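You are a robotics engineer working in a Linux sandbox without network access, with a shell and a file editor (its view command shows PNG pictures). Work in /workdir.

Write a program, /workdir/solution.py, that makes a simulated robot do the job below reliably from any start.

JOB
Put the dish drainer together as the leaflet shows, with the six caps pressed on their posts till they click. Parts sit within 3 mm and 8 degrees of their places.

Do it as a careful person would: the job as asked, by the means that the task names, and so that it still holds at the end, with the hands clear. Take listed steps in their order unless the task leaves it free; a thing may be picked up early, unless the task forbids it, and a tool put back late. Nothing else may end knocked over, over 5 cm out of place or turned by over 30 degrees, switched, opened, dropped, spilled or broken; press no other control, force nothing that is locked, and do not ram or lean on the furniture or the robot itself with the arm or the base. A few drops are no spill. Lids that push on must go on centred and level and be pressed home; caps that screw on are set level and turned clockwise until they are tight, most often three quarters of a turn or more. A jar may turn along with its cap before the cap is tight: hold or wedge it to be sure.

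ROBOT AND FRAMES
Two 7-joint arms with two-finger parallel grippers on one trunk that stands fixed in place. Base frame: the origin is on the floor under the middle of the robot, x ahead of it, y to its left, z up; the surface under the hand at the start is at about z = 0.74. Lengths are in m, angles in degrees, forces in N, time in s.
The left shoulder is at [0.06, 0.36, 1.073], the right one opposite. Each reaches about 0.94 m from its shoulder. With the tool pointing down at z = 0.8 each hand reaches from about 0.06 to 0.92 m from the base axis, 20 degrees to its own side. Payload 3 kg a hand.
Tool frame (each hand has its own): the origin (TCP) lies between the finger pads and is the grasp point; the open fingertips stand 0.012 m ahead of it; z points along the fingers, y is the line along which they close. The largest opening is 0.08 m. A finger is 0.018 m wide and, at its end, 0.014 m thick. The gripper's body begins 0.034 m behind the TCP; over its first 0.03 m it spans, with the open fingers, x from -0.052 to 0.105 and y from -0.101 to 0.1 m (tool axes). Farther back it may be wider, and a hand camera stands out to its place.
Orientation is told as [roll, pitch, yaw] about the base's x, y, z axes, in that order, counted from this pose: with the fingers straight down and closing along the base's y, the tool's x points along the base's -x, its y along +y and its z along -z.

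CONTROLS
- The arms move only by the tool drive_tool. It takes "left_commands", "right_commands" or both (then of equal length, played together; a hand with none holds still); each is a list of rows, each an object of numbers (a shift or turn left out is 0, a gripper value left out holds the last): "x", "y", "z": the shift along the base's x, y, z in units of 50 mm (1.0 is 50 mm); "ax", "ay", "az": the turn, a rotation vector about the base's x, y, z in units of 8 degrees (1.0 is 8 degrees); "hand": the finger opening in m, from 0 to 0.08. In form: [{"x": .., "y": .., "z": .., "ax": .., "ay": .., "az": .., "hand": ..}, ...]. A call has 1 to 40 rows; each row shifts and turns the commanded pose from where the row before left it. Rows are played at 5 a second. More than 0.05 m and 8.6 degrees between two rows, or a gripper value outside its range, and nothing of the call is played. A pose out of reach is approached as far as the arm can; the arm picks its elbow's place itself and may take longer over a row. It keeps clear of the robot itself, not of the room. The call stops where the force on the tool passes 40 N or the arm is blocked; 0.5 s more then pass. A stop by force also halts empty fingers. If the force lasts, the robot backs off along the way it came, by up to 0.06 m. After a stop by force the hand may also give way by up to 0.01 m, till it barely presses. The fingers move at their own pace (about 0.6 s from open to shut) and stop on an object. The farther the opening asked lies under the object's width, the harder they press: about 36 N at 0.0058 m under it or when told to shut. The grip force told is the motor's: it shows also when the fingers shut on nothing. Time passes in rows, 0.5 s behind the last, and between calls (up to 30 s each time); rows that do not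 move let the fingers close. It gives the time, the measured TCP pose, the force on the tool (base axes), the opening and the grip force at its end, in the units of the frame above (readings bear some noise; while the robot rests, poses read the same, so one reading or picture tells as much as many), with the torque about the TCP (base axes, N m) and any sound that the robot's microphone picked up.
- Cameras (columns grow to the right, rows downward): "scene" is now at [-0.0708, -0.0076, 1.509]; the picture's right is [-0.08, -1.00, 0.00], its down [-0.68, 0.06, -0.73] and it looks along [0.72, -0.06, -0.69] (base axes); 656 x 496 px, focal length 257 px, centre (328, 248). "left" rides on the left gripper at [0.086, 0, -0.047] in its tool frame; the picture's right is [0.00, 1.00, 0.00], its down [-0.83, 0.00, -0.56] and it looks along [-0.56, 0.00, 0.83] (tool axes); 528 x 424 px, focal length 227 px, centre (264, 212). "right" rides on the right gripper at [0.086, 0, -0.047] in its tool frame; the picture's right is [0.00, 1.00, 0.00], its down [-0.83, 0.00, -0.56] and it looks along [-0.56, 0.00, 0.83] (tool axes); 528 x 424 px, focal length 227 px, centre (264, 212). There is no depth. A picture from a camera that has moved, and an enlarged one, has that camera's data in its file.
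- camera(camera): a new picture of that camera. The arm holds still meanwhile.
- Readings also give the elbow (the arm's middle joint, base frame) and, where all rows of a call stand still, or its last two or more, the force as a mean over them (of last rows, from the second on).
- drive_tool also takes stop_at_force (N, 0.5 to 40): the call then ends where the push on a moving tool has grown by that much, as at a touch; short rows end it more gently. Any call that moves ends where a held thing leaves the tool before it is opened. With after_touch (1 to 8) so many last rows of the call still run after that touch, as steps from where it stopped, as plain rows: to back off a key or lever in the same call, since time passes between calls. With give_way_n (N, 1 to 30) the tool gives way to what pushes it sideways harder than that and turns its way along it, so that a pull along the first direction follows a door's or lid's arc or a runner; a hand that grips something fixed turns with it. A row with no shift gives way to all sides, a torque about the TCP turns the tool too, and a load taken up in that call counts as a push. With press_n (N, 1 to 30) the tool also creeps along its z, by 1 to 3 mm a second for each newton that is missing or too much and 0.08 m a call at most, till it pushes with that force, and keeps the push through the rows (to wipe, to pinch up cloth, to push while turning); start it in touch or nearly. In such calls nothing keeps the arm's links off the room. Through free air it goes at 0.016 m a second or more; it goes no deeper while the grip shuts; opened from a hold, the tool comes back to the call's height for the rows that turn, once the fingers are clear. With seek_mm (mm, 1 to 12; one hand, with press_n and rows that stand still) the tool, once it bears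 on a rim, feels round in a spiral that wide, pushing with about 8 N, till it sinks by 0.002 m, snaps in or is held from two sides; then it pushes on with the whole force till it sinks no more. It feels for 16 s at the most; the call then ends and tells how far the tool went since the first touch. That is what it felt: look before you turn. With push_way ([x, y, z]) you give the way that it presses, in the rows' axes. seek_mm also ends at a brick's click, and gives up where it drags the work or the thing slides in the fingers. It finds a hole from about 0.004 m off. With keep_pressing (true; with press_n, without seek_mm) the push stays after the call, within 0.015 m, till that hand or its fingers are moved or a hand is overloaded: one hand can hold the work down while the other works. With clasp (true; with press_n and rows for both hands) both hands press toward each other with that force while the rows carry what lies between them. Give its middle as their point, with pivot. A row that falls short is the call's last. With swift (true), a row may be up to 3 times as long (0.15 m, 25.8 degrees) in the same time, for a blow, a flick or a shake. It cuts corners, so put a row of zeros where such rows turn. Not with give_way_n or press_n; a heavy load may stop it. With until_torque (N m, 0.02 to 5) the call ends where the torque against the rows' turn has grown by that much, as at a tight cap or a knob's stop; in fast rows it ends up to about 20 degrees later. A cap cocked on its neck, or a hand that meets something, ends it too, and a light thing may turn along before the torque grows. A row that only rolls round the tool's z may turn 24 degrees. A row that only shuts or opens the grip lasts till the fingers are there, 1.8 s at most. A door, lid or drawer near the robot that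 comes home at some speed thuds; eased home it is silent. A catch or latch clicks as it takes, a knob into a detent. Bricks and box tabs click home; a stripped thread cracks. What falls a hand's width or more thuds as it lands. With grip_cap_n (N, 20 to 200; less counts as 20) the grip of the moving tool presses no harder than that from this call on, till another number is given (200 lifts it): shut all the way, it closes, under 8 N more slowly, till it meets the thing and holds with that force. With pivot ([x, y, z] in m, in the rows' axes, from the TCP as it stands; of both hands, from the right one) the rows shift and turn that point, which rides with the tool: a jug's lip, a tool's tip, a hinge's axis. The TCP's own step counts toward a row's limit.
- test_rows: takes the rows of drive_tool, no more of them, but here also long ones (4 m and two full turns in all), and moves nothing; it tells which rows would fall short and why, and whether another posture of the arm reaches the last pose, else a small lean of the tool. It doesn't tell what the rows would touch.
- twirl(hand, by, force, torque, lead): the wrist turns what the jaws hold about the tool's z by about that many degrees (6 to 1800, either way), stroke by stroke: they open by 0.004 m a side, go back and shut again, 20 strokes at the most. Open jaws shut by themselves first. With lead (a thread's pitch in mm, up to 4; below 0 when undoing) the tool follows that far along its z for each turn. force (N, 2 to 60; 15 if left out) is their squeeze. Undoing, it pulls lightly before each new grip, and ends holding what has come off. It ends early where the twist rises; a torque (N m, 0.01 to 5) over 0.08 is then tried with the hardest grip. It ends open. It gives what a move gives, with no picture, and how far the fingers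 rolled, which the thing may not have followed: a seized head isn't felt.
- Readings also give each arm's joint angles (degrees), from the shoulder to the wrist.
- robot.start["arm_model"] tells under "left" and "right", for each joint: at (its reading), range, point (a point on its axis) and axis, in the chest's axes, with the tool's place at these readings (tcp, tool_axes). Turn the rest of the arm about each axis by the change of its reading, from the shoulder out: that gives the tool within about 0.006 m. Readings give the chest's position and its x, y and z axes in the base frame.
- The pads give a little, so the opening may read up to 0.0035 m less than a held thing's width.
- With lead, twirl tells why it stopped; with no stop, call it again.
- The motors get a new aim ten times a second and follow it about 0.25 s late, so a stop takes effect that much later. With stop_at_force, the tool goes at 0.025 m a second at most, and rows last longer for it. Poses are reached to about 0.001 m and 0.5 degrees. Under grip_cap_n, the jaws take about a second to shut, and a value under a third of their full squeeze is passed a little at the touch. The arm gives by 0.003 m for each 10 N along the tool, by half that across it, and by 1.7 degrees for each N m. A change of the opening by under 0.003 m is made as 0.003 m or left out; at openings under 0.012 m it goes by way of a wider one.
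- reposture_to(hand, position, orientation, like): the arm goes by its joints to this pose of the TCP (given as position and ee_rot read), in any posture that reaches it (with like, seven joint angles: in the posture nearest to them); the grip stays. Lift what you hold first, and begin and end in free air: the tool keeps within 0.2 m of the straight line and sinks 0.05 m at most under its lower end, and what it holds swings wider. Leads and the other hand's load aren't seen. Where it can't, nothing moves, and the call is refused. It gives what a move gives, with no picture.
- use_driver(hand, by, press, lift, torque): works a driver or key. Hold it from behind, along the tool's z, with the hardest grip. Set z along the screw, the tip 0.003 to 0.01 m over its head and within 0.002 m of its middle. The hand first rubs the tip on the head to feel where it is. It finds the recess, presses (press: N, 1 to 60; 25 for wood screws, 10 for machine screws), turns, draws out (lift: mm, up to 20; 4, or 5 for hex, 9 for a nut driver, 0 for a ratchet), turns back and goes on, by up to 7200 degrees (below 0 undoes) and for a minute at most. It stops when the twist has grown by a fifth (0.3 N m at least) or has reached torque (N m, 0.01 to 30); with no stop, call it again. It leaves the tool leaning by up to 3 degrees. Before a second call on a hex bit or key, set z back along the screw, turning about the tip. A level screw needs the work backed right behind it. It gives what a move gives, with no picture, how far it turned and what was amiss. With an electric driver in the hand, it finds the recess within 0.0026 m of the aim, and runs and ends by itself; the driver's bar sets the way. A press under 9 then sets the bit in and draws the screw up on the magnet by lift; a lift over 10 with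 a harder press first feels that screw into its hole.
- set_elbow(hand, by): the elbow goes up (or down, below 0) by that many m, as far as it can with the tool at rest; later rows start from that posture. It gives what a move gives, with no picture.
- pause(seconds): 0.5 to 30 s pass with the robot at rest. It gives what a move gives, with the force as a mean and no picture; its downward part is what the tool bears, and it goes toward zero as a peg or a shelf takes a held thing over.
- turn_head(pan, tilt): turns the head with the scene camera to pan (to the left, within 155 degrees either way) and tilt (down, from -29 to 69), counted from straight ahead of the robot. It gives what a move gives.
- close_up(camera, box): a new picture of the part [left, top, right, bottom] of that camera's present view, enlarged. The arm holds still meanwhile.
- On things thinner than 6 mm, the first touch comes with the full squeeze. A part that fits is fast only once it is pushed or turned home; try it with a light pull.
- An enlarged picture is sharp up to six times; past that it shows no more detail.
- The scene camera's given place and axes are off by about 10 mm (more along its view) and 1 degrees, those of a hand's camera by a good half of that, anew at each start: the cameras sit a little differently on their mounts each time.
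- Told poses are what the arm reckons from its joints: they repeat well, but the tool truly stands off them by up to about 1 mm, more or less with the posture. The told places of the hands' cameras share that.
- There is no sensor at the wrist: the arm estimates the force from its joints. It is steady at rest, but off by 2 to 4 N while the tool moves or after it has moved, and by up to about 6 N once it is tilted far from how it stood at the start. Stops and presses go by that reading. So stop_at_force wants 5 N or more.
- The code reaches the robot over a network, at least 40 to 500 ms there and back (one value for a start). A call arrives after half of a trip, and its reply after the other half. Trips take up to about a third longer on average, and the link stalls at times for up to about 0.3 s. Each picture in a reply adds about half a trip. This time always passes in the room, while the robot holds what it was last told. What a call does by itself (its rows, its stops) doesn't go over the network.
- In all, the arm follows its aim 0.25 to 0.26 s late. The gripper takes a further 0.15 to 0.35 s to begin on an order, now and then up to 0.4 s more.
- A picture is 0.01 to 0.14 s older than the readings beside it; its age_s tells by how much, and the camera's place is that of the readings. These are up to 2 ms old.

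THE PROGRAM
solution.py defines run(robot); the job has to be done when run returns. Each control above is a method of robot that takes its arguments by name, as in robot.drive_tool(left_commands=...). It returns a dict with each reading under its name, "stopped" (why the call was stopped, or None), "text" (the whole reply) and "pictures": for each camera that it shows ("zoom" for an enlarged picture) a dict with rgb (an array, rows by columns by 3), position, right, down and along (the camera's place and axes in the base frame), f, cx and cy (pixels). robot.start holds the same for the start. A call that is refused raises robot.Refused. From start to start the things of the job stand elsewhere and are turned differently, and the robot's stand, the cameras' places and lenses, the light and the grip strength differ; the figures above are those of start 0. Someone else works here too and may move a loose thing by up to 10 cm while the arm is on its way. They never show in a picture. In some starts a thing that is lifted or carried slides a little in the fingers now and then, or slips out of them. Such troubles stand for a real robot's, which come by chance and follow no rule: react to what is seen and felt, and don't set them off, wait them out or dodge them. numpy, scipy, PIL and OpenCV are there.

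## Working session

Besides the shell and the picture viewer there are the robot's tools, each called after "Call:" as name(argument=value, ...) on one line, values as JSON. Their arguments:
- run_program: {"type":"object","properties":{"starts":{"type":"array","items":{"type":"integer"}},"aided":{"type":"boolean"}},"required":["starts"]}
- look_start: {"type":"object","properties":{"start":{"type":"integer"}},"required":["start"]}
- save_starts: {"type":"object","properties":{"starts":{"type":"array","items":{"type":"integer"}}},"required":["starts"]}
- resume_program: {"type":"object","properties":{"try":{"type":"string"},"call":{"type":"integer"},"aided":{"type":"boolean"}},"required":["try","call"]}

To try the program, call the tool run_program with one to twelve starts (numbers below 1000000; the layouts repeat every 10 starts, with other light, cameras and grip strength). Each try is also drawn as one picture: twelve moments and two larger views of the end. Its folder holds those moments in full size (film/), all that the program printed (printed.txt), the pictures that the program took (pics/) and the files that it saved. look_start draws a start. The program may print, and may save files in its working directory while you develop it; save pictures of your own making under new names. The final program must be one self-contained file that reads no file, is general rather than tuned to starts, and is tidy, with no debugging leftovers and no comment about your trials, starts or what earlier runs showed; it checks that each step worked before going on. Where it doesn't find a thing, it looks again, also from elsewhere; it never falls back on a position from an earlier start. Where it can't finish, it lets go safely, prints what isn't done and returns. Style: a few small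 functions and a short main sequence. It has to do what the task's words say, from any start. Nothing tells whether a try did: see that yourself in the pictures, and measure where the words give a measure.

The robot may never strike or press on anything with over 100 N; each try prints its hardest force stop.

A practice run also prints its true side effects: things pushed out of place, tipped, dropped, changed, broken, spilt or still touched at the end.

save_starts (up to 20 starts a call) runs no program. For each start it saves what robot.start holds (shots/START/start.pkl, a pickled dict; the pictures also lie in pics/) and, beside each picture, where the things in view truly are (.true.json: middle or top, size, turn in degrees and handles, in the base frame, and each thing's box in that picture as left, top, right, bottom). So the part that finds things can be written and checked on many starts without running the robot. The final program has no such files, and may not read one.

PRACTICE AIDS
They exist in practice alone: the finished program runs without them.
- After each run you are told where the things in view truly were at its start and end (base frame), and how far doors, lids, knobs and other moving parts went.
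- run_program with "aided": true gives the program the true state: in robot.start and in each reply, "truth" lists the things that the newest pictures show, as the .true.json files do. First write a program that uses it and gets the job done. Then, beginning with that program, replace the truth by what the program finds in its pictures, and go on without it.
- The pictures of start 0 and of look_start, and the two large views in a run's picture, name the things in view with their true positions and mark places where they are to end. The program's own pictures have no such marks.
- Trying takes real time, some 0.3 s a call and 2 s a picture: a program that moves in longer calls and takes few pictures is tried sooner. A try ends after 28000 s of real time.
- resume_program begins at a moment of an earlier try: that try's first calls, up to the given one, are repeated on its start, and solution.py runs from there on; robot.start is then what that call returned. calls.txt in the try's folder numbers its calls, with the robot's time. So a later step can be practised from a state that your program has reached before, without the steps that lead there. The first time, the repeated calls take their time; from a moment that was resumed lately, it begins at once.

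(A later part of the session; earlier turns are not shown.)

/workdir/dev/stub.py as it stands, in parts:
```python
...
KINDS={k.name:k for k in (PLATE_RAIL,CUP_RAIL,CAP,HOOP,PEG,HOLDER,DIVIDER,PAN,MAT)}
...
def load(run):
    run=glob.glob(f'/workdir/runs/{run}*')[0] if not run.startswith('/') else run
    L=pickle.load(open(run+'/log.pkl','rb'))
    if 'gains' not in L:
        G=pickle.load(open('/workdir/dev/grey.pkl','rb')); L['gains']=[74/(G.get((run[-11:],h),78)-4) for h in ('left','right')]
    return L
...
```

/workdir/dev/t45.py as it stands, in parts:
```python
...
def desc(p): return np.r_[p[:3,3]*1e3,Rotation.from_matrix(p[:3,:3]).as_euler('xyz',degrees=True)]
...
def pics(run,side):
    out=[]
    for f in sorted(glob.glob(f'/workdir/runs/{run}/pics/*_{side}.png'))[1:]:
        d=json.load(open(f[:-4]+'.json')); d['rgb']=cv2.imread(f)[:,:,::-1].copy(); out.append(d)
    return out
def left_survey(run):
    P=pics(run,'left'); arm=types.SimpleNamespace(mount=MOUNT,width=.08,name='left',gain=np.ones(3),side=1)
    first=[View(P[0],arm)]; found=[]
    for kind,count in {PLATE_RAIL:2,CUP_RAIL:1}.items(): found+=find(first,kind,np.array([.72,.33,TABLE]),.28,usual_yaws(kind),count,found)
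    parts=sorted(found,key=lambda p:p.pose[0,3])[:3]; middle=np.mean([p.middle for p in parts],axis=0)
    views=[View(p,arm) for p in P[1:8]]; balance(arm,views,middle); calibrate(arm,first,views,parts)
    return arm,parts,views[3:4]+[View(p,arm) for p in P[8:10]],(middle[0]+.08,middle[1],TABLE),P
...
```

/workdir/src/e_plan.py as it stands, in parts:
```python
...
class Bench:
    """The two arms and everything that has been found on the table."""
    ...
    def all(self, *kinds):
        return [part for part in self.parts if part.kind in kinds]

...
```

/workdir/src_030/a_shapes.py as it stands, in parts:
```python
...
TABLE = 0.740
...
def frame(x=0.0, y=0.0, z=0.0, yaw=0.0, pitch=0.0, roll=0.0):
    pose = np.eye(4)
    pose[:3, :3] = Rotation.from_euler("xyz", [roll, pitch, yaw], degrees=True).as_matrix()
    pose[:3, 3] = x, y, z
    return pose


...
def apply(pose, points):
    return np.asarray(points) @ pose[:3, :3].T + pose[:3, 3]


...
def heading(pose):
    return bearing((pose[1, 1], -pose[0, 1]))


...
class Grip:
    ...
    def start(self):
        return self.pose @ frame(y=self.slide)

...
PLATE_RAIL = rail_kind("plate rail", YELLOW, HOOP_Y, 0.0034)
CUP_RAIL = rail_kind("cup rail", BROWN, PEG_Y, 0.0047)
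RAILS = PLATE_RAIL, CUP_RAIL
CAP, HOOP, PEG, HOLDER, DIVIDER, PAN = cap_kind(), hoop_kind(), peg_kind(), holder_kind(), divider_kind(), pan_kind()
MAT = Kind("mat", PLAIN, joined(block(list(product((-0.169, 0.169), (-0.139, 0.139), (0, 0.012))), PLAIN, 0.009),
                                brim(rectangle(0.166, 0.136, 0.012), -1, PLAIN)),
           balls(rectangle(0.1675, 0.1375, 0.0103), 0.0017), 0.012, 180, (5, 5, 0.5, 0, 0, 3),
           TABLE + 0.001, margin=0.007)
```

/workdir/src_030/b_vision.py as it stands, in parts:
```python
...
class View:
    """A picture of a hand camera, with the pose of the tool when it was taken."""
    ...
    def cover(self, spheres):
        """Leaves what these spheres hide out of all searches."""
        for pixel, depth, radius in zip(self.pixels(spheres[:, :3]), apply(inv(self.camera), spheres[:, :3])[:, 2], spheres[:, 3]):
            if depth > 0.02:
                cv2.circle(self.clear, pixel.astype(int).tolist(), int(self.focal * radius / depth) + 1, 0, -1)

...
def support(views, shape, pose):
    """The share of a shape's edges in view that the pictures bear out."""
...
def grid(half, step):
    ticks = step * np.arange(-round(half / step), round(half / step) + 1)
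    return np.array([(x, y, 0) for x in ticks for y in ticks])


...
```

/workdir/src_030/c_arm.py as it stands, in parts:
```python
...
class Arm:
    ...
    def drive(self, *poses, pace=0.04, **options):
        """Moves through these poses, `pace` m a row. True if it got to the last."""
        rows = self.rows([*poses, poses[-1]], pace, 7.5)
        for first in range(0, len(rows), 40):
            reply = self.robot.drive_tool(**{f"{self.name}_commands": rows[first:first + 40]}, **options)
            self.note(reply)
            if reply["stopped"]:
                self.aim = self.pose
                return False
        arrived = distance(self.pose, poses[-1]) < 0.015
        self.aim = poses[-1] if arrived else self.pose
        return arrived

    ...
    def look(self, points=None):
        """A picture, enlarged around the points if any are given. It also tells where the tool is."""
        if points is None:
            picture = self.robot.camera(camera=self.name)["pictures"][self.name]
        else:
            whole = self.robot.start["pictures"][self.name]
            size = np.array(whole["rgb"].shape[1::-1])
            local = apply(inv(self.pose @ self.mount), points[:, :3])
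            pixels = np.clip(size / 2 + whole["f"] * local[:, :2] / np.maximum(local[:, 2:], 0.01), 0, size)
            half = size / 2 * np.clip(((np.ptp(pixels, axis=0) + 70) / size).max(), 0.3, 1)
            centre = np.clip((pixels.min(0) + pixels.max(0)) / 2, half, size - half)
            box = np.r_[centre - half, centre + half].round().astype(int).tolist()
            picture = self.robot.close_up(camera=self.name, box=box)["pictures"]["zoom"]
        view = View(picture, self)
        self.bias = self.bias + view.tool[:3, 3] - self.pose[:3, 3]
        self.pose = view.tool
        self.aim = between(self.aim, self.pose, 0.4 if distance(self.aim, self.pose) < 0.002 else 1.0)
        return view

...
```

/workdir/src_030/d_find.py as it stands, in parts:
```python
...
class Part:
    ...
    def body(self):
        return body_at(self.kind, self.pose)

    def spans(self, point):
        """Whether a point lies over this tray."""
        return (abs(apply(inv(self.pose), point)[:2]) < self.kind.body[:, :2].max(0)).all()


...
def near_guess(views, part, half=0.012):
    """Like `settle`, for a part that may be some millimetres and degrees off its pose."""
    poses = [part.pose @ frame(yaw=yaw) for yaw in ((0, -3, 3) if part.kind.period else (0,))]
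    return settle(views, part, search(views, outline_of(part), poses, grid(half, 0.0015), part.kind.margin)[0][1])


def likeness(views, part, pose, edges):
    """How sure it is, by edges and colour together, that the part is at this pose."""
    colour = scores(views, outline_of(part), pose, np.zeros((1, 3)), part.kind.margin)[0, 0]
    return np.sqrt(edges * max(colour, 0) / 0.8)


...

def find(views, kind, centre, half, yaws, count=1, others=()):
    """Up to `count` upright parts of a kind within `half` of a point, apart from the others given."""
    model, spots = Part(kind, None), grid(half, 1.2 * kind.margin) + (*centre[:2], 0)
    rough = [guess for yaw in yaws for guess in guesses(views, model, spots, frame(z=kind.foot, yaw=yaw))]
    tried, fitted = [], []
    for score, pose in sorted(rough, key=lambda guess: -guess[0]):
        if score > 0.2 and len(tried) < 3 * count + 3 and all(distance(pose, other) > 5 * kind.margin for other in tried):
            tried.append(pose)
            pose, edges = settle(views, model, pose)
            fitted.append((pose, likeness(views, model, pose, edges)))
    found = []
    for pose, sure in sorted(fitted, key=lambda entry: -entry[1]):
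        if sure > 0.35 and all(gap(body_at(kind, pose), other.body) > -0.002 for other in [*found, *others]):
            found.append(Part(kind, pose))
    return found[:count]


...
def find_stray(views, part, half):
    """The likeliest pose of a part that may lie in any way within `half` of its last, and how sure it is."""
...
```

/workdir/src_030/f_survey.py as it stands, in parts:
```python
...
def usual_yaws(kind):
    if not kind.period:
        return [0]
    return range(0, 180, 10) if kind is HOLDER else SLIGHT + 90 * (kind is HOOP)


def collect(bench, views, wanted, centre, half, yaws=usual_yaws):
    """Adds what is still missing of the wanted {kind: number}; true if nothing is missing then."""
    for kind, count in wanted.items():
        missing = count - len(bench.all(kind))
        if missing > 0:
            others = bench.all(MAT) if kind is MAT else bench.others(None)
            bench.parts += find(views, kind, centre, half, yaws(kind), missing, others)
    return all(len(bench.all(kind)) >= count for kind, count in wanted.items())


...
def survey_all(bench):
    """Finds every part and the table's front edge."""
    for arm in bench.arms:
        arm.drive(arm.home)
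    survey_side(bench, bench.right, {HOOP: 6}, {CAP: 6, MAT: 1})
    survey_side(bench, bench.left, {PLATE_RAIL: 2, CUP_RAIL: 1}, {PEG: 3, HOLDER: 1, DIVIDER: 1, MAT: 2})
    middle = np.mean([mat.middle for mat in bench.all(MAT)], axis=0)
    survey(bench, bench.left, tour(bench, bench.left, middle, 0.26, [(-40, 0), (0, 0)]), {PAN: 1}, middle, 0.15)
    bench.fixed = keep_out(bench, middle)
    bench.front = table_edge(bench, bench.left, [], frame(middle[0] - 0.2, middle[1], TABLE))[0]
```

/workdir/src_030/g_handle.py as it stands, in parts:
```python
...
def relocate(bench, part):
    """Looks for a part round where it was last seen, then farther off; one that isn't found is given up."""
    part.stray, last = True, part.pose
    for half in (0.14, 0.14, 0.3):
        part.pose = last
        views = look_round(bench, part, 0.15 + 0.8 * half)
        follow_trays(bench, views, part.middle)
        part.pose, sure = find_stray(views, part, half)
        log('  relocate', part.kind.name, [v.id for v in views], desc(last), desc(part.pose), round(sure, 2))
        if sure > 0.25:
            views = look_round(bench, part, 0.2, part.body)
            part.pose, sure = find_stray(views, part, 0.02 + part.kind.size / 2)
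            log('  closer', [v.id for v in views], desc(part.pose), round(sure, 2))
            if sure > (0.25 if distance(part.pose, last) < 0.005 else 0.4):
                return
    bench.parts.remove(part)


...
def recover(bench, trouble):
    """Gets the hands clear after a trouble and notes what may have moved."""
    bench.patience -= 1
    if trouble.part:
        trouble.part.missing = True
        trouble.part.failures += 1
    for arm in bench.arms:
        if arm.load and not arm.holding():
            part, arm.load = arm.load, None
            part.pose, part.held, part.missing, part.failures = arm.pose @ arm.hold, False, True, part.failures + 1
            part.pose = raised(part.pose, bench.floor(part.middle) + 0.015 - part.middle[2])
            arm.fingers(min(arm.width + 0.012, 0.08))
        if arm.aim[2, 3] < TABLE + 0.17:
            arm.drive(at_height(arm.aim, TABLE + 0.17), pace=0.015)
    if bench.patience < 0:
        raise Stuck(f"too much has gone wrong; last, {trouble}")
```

View /workdir/pics/t.png

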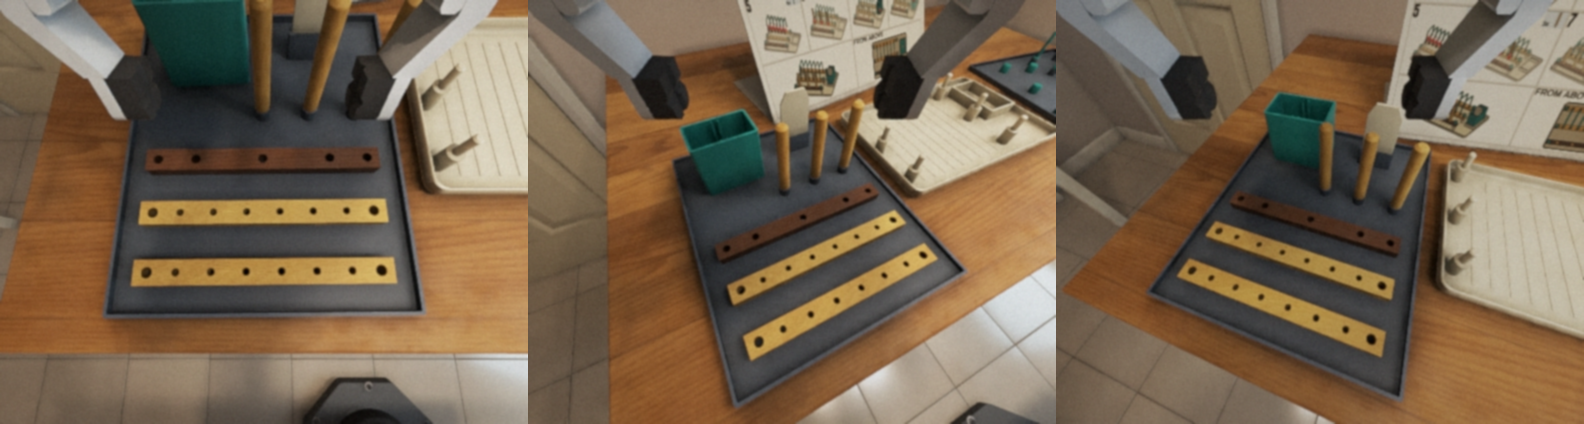

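```bash
cd /workdir && cat > dev/t46.py <<'E'
__name__='x'
exec(open('/workdir/dev/t45.py').read())
import os
def prep(run):
    f=f'/tmp/prep_{run}.pkl'
    P=pics(run,'left')
    if os.path.exists(f):
        mount,gain,E,centre=pickle.load(open(f,'rb')); arm=types.SimpleNamespace(mount=mount,width=.08,name='left',gain=gain,side=1)
        return arm,[Part(KINDS[n],p) for n,p in E],[View(P[i],arm) for i in (4,8,9)],centre,P
    arm,parts,views,centre,P=left_survey(run)
    for kind,count in {PEG:3,HOLDER:1,MAT:1}.items(): parts+=find(views,kind,centre,.26,usual_yaws(kind),count,[] if kind is MAT else parts)
    pickle.dump((arm.mount,arm.gain,[(p.kind.name,p.pose) for p in parts],centre),open(f,'wb'))
    return arm,parts,views,centre,P
if sys.argv[0].endswith('t46.py'):
  for run in sys.argv[1].split(','):
    arm,parts,views,centre,P=prep(run); mat=[p for p in parts if p.kind is MAT][0]
    if run.endswith('113'):
        v=[View(P[10],arm)]; O=[p for p in parts if p.kind is not MAT]
        for h,y in ((.26,usual_yaws),(.36,all_yaws)):
            for p in find(v,DIVIDER,centre,h,y(DIVIDER),2,O): e=support(v,p.shape,p.pose); print('  fallback',h,desc(p.pose),round(likeness(v,p,p.pose,e),2),mat.spans(p.middle))
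    out=[]
    for covered in (0,1):
        if covered:
            for v,o in product(views,parts):
                if o.kind in (PEG,HOLDER): v.cover(o.body+(0,0,0,.001))
        m=Part(DIVIDER,mat.pose@frame(.118,-.055,0)); m.pose[2,3]=DIVIDER.foot
        if abs(heading(mat.pose))>90: m.pose=mat.pose@frame(-.118,.055,0); m.pose[2,3]=DIVIDER.foot
        pose,e=near_guess(views,m); out+=[round(e,2),round(likeness(views,m,pose,e),2)]
    print(run,np.array(out),'n',len(parts),flush=True)
E
(python3 dev/t46.py 030_start113,030_start112,030_start114,030_start115,030_start116,030_start117 > /tmp/a.txt 2>&1 &
python3 dev/t46.py 030_start118,030_start119,030_start120,030_start121,030_start122,030_start123 > /tmp/b.txt 2>&1; wait); cat /tmp/a.txt /tmp/b.txt
```

```text
  fallback 0.26 [541.33 483.61 744.    -0.01  -0.53  -0.07] 0.51 False
  fallback 0.26 [541.16 457.19 744.    -0.05  -0.49  -0.31] 0.5 False
  fallback 0.36 [520.37 579.66 744.01  -0.6    0.03  88.44] 0.58 False
  fallback 0.36 [520.55 548.2  744.01  -0.39  -0.17  73.18] 0.56 False
030_start113 [0.49 0.35 0.58 0.44] n 8
030_start112 [0.6  0.58 0.7  0.7 ] n 8
030_start114 [0.65 0.61 0.76 0.74] n 8
030_start115 [0.51 0.45 0.63 0.54] n 8
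030_start116 [0.63 0.61 0.72 0.69] n 8
030_start117 [0.57 0.59 0.68 0.73] n 8
030_start118 [0.61 0.63 0.72 0.73] n 8
030_start119 [0.49 0.47 0.58 0.58] n 8
030_start120 [0.61 0.66 0.71 0.76] n 8
030_start121 [0.63 0.59 0.72 0.67] n 8
030_start122 [0.61 0.57 0.73 0.7 ] n 8
030_start123 [0.63 0.45 0.72 0.51] n 8
```

```bash
cd /workdir && python3 - <<'E'
def sub(f,*pairs):
    s=open(f).read()
    for a,b in pairs:
        assert s.count(a)==1,(f,a,s.count(a)); s=s.replace(a,b)
    open(f,'w').write(s)
sub('src/d_find.py',
('''    def spans(self, point):
        """Whether a point lies over this tray."""
        return (abs(apply(inv(self.pose), point)[:2]) < self.kind.body[:, :2].max(0)).all()''',
'''    def spans(self, points):
        """Whether a point, or each of several, lies over this tray."""
        return (abs(apply(inv(self.pose), points)[..., :2]) < self.kind.body[:, :2].max(0)).all(-1)'''),
('''def find(views, kind, centre, half, yaws, count=1, others=()):
    """Up to `count` upright parts of a kind within `half` of a point, apart from the others given."""
    model, spots = Part(kind, None), grid(half, 1.2 * kind.margin) + (*centre[:2], 0)
''','''def find(views, kind, centre, half, yaws, count=1, others=(), trays=()):
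    """Up to `count` upright parts of a kind within `half` of a point, apart from the others and on any trays given."""
    model, spots = Part(kind, None), grid(half, 1.2 * kind.margin) + (*centre[:2], 0)
    if trays:
        spots = spots[np.any([tray.spans(spots) for tray in trays], axis=0)]
'''))
sub('src/f_survey.py',
('''    """Adds what is still missing of the wanted {kind: number}; true if nothing is missing then."""
''','''    """Adds what is still missing of the wanted {kind: number}; true if nothing is missing then.

    The divider has the colour of the leaflet and the floor, so it is looked for on the mats alone
    and without the parts that stand before it.
    """
'''),
('''            bench.parts += find(views, kind, centre, half, yaws(kind), missing, others)
''','''            trays, screens = (bench.all(MAT), bench.all(PEG, HOLDER)) if kind is DIVIDER else ((), ())
            for view, screen in product(views, screens):
                view.cover(screen.body + (0, 0, 0, 0.001))
            bench.parts += find(views, kind, centre, half, yaws(kind), missing, others, trays)
'''),
('{PEG: 3, HOLDER: 1, DIVIDER: 1, MAT: 2}','{PEG: 3, HOLDER: 1, MAT: 2, DIVIDER: 1}'))
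sub('src/g_handle.py',
('''    """Looks for a part round where it was last seen, then farther off; one that isn't found is given up."""
    part.stray, last = True, part.pose
    for half in (0.14, 0.14, 0.3):
        part.pose = last
''','''    """Looks for a part round where it was last seen, then farther off and on the mats; one that isn't found is given up."""
    part.stray, last = True, part.pose
    for centre, half in [(last, 0.14), (last, 0.14), (last, 0.3), *((mat.pose, 0.17) for mat in bench.all(MAT))]:
        part.pose = centre
'''),
('''    bench.patience -= 1
''','''    print(f"Trouble: {trouble}.")
    bench.patience -= 1
'''))
E
cat > dev/t47.py <<'E'
sys_argv=None
import sys; A=sys.argv[1]; sys.argv[0]='x'
exec(open('/workdir/dev/t46.py').read())
for run in A.split(','):
    arm,parts,views,centre,P=prep(run)
    st=pickle.load(open('/workdir/shots/0/start.pkl','rb')); b=Bench(types.SimpleNamespace(start=st))
    right=Part(MAT,frame(.75,-.35,TABLE+.001))
    b.parts=[right]+[p for p in parts if p.kind in RAILS]; t=time.time()
    ok=collect(b,views,{PLATE_RAIL:2,CUP_RAIL:1,PEG:3,HOLDER:1,MAT:2,DIVIDER:1},centre,.26)
    print(run,ok,[desc(p.pose) for p in b.all(DIVIDER)],round(time.time()-t),flush=True)
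    if run.endswith('113'):
        for h,y in ((.26,usual_yaws),(.36,all_yaws)):
            b.parts=[right]+list(parts); ok=collect(b,[View(P[10],arm)],{DIVIDER:1},centre,h,y); print('  fallback',ok,[desc(p.pose) for p in b.all(DIVIDER)])
        b.parts=[right]; print('  no left mat',collect(b,views,{DIVIDER:1},centre,.26))
        mat=[p for p in parts if p.kind is MAT][0]; d=Part(DIVIDER,mat.pose,stray=True); t=time.time()
        pose,s=find_stray([View(p,arm) for p in P[-4:]],d,.17); print('  on mat',desc(pose),round(s,2),round(time.time()-t))
E
(python3 dev/t47.py 030_start113,030_start112,030_start114,030_start115,030_start116 > /tmp/a.txt 2>&1 &
python3 dev/t47.py 030_start117,030_start118,030_start119,030_start120,030_start121,030_start122,030_start123 > /tmp/b.txt 2>&1; wait); cat /tmp/a.txt /tmp/b.txt; grep -n "spans" src/*.py | cut -c1-170; grep -n "^def apply" -A4 src/a_shapes.py
```

```text
030_start113 True [array([864.4 , 304.2 , 744.26,  -0.2 ,  -1.2 ,  -1.35])] 21
  fallback False []
  fallback False []
  no left mat False
  on mat [860.41 302.67 743.34   1.2    0.36 176.2 ] 0.27 38
030_start112 True [array([891.15, 270.39, 744.74,  -0.09,   0.86,   1.43])] 21
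030_start114 True [array([894.59, 211.76, 743.86,  -0.1 ,  -0.46,  -1.19])] 18
030_start115 True [array([869.58, 356.79, 744.54,   0.4 ,   0.65,   1.09])] 20
030_start116 True [array([874.34, 260.16, 743.68,  -0.11,   0.92,   1.24])] 21
030_start117 True [array([867.6 , 326.68, 744.38,   0.29,   0.53,   2.02])] 21
030_start118 True [array([863.69, 391.91, 744.31,  -0.11,   0.04,   1.14])] 23
030_start119 True [array([866.74, 271.45, 744.1 ,  -0.16,   0.37,  -5.32])] 19
030_start120 True [array([865.13, 220.85, 744.36,  -0.16,   0.5 ,   2.94])] 22
030_start121 True [array([877.01, 161.7 , 745.08,   0.14,   0.63,   0.69])] 21
030_start122 True [array([892.65, 269.23, 744.78,  -0.02,   0.21,   0.79])] 19
030_start123 True [array([866.55, 304.9 , 744.62,   0.08,  -0.35,  -6.32])] 19
src/d_find.py:39:    def spans(self, points):
src/d_find.py:113:        spots = spots[np.any([tray.spans(spots) for tray in trays], axis=0)]
src/e_plan.py:47:        trays = [PAN_FLOOR if tray.kind is PAN else 0.004 for tray in self.all(PAN, MAT) if tray.spans(point)]
src/e_plan.py:220:        if len(spots) < count and not pan.spans(spot) and all(norm(spot - other) > 0.07 for other in spots):
src/g_handle.py:40:        if tray.spans(point):
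src/g_handle.py:344:            ranks[2 if part.failures > 3 else 1 - bench.pan.spans(part.middle)].append(part)
44:def apply(pose, points):
45-    return np.asarray(points) @ pose[:3, :3].T + pose[:3, 3]
46-
47-
48-def raised(pose, height):
```

```bash
cd /workdir && cat > dev/episodes.py <<'E'
# episodes.py RUNGLOB : first picture of each look-round after the survey, and the picture before it
import sys,glob,cv2,numpy as np
ims=[]
for run in sorted(glob.glob('/workdir/runs/'+sys.argv[1])):
    C=[l.split()[-1] for l in open(run+'/calls.txt') if l[0].isdigit()]
    F=sorted(glob.glob(run+'/pics/*.png'),key=lambda f:int(f.split('/')[-1].split('_')[0]))[3:]
    shots=[i for i,c in enumerate(C) if c in('camera','close_up')]
    eps=[]; k=26
    while k<len(shots)-3:
        s=shots[k:k+4]
        if all(C[i]=='camera' for i in s) and all(2<=b-a<=3 and set(C[a+1:b])=={'drive_tool'} for a,b in zip(s,s[1:])) and k+7<len(shots) and len({C[i] for i in shots[k+4:k+8]})==1: eps.append(k); k+=8
        else: k+=1
    print(run[-3:],len(shots),len(F),eps)
    for k in eps:
        im=cv2.resize(cv2.imread(F[k+1])[::-1,::-1],(396,318)); cv2.putText(im,f'{run[-3:]} #{k}',(5,18),0,.6,(0,255,255),2); ims.append(im)
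ims+=[np.zeros_like(ims[0])]*(-len(ims)%5)
cv2.imwrite('/workdir/pics/e.png',np.vstack([np.hstack(ims[i:i+5]) for i in range(0,len(ims),5)]))
E
python3 dev/episodes.py '030_*'
```

```text
112 229 229 [113, 123, 133, 175, 185]
113 164 164 [71, 151]
114 200 200 [33, 99, 109, 145, 180]
115 209 209 [26, 41, 58, 103, 131, 171]
116 149 149 []
117 147 147 []
118 169 169 [33, 143]
119 147 147 []
120 156 156 [26]
121 156 156 [46]
122 175 175 [47, 143]
123 165 165 [26, 41]
```

```bash
cd /workdir && cat > dev/t48.py <<'E'
import sys; A=sys.argv[1]; sys.argv[0]='x'
exec(open('/workdir/dev/t46.py').read())
for run in A.split(','):
    arm,parts,views,centre,P=prep(run)
    print(run,[desc(p.pose) for p in find(views,DIVIDER,centre,.26,usual_yaws(DIVIDER),1,[p for p in parts if p.kind is not MAT])])
E
python3 dev/t48.py 030_start119,030_start123,030_start120; python3 dev/clean.py; diff src_030/solution_clean.txt solution.py
```

```text
030_start119 [array([866.71, 271.53, 744.16,  -0.09,   0.34,  -5.3 ])]
030_start123 [array([867.46, 304.93, 744.59,   0.15,  -0.63,  -5.63])]
030_start120 [array([865.05, 220.86, 744.37,  -0.15,   0.53,   3.01])]
unused top: set()
unused members: set()
unused attrs: set()
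unused in table_edge {'eye'}
lines 2019 longest 140
817,819c817,819
<     def spans(self, point):
<         """Whether a point lies over this tray."""
<         return (abs(apply(inv(self.pose), point)[:2]) < self.kind.body[:, :2].max(0)).all()
---
>     def spans(self, points):
>         """Whether a point, or each of several, lies over this tray."""
>         return (abs(apply(inv(self.pose), points)[..., :2]) < self.kind.body[:, :2].max(0)).all(-1)
887,888c887,888
< def find(views, kind, centre, half, yaws, count=1, others=()):
<     """Up to `count` upright parts of a kind within `half` of a point, apart from the others given."""
---
> def find(views, kind, centre, half, yaws, count=1, others=(), trays=()):
>     """Up to `count` upright parts of a kind within `half` of a point, apart from the others and on any trays given."""
889a890,891
>     if trays:
>         spots = spots[np.any([tray.spans(spots) for tray in trays], axis=0)]
1474c1476,1480
<     """Adds what is still missing of the wanted {kind: number}; true if nothing is missing then."""
---
>     """Adds what is still missing of the wanted {kind: number}; true if nothing is missing then.
> 
>     The divider has the colour of the leaflet and the floor, so it is looked for on the mats alone
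>     and without the parts that stand before it.
>     """
1479c1485,1488
<             bench.parts += find(views, kind, centre, half, yaws(kind), missing, others)
---
>             trays, screens = (bench.all(MAT), bench.all(PEG, HOLDER)) if kind is DIVIDER else ((), ())
>             for view, screen in product(views, screens):
>                 view.cover(screen.body + (0, 0, 0, 0.001))
>             bench.parts += find(views, kind, centre, half, yaws(kind), missing, others, trays)
1545c1554
<     survey_side(bench, bench.left, {PLATE_RAIL: 2, CUP_RAIL: 1}, {PEG: 3, HOLDER: 1, DIVIDER: 1, MAT: 2})
---
>     survey_side(bench, bench.left, {PLATE_RAIL: 2, CUP_RAIL: 1}, {PEG: 3, HOLDER: 1, MAT: 2, DIVIDER: 1})
1637c1646
<     """Looks for a part round where it was last seen, then farther off; one that isn't found is given up."""
---
>     """Looks for a part round where it was last seen, then farther off and on the mats; one that isn't found is given up."""
1639,1640c1648,1649
<     for half in (0.14, 0.14, 0.3):
<         part.pose = last
---
>     for centre, half in [(last, 0.14), (last, 0.14), (last, 0.3), *((mat.pose, 0.17) for mat in bench.all(MAT))]:
>         part.pose = centre
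1911a1921
>     print(f"Trouble: {trouble}.")
```

View /workdir/pics/e.png

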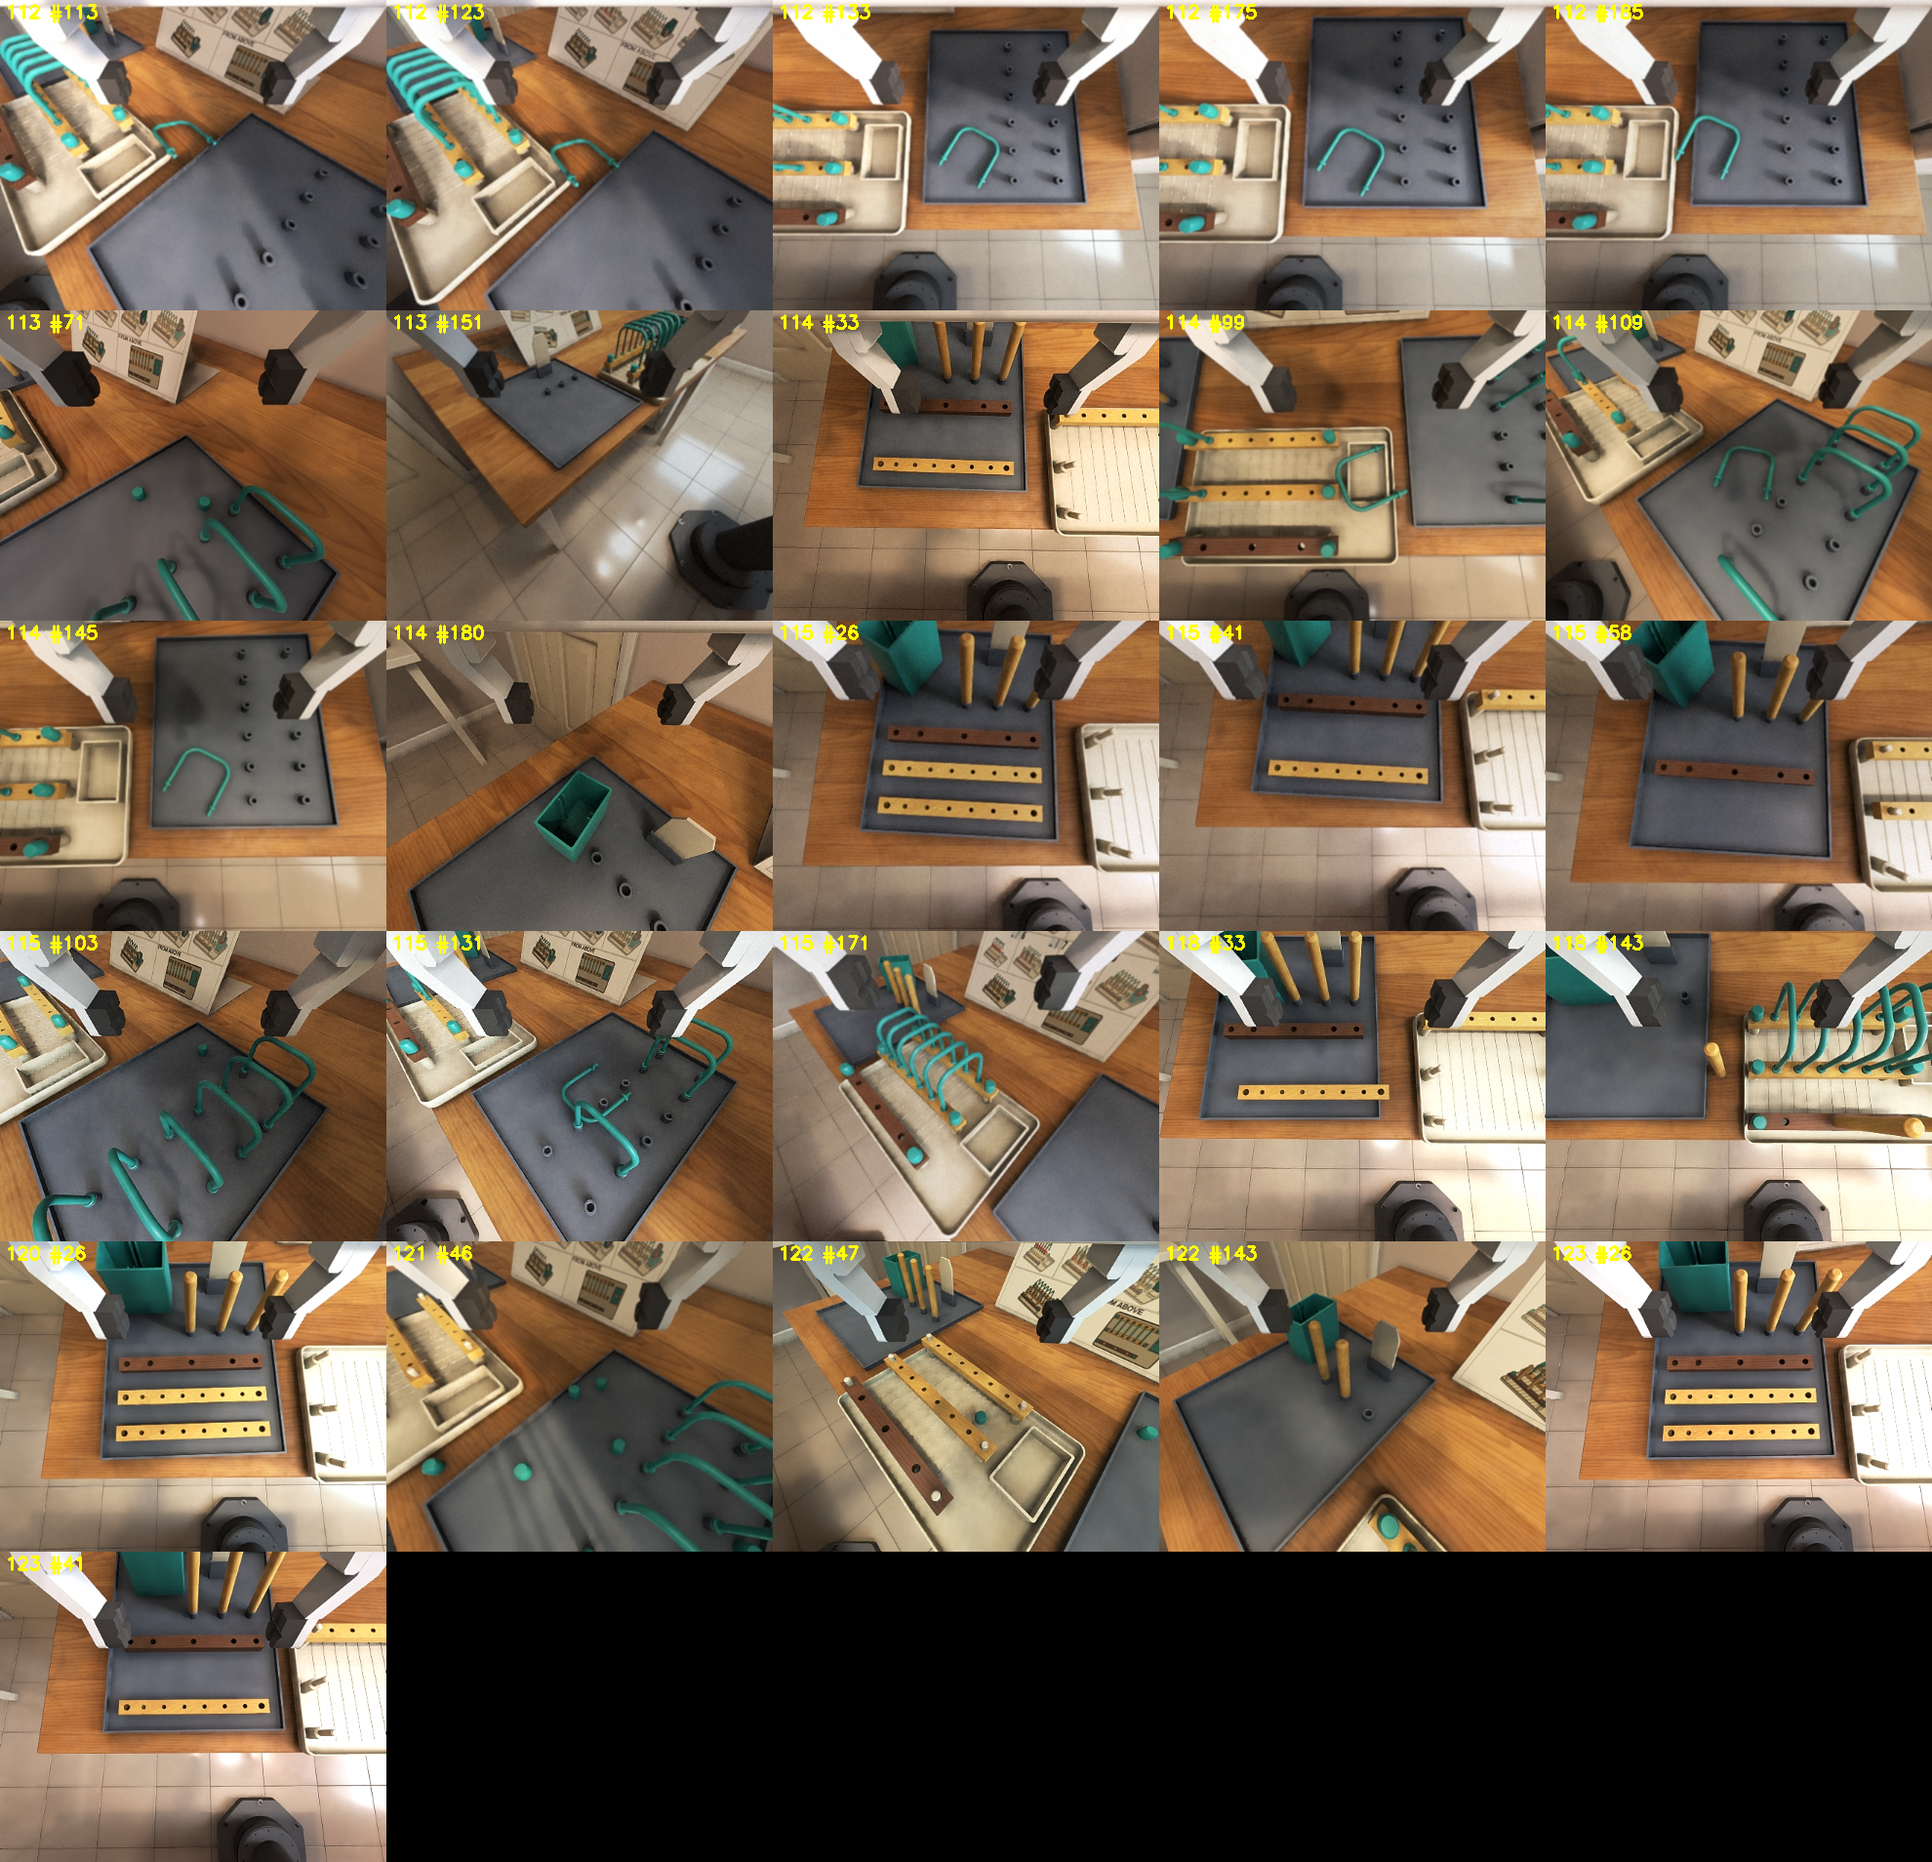

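```bash
cd /workdir && python3 -c "import solution; print(solution.run)" && rm -rf src_031 && cp -r src src_031 && cp solution.py src_031/solution_clean.txt
```

```text
<function run at 0x7f67f1aa5760>
```

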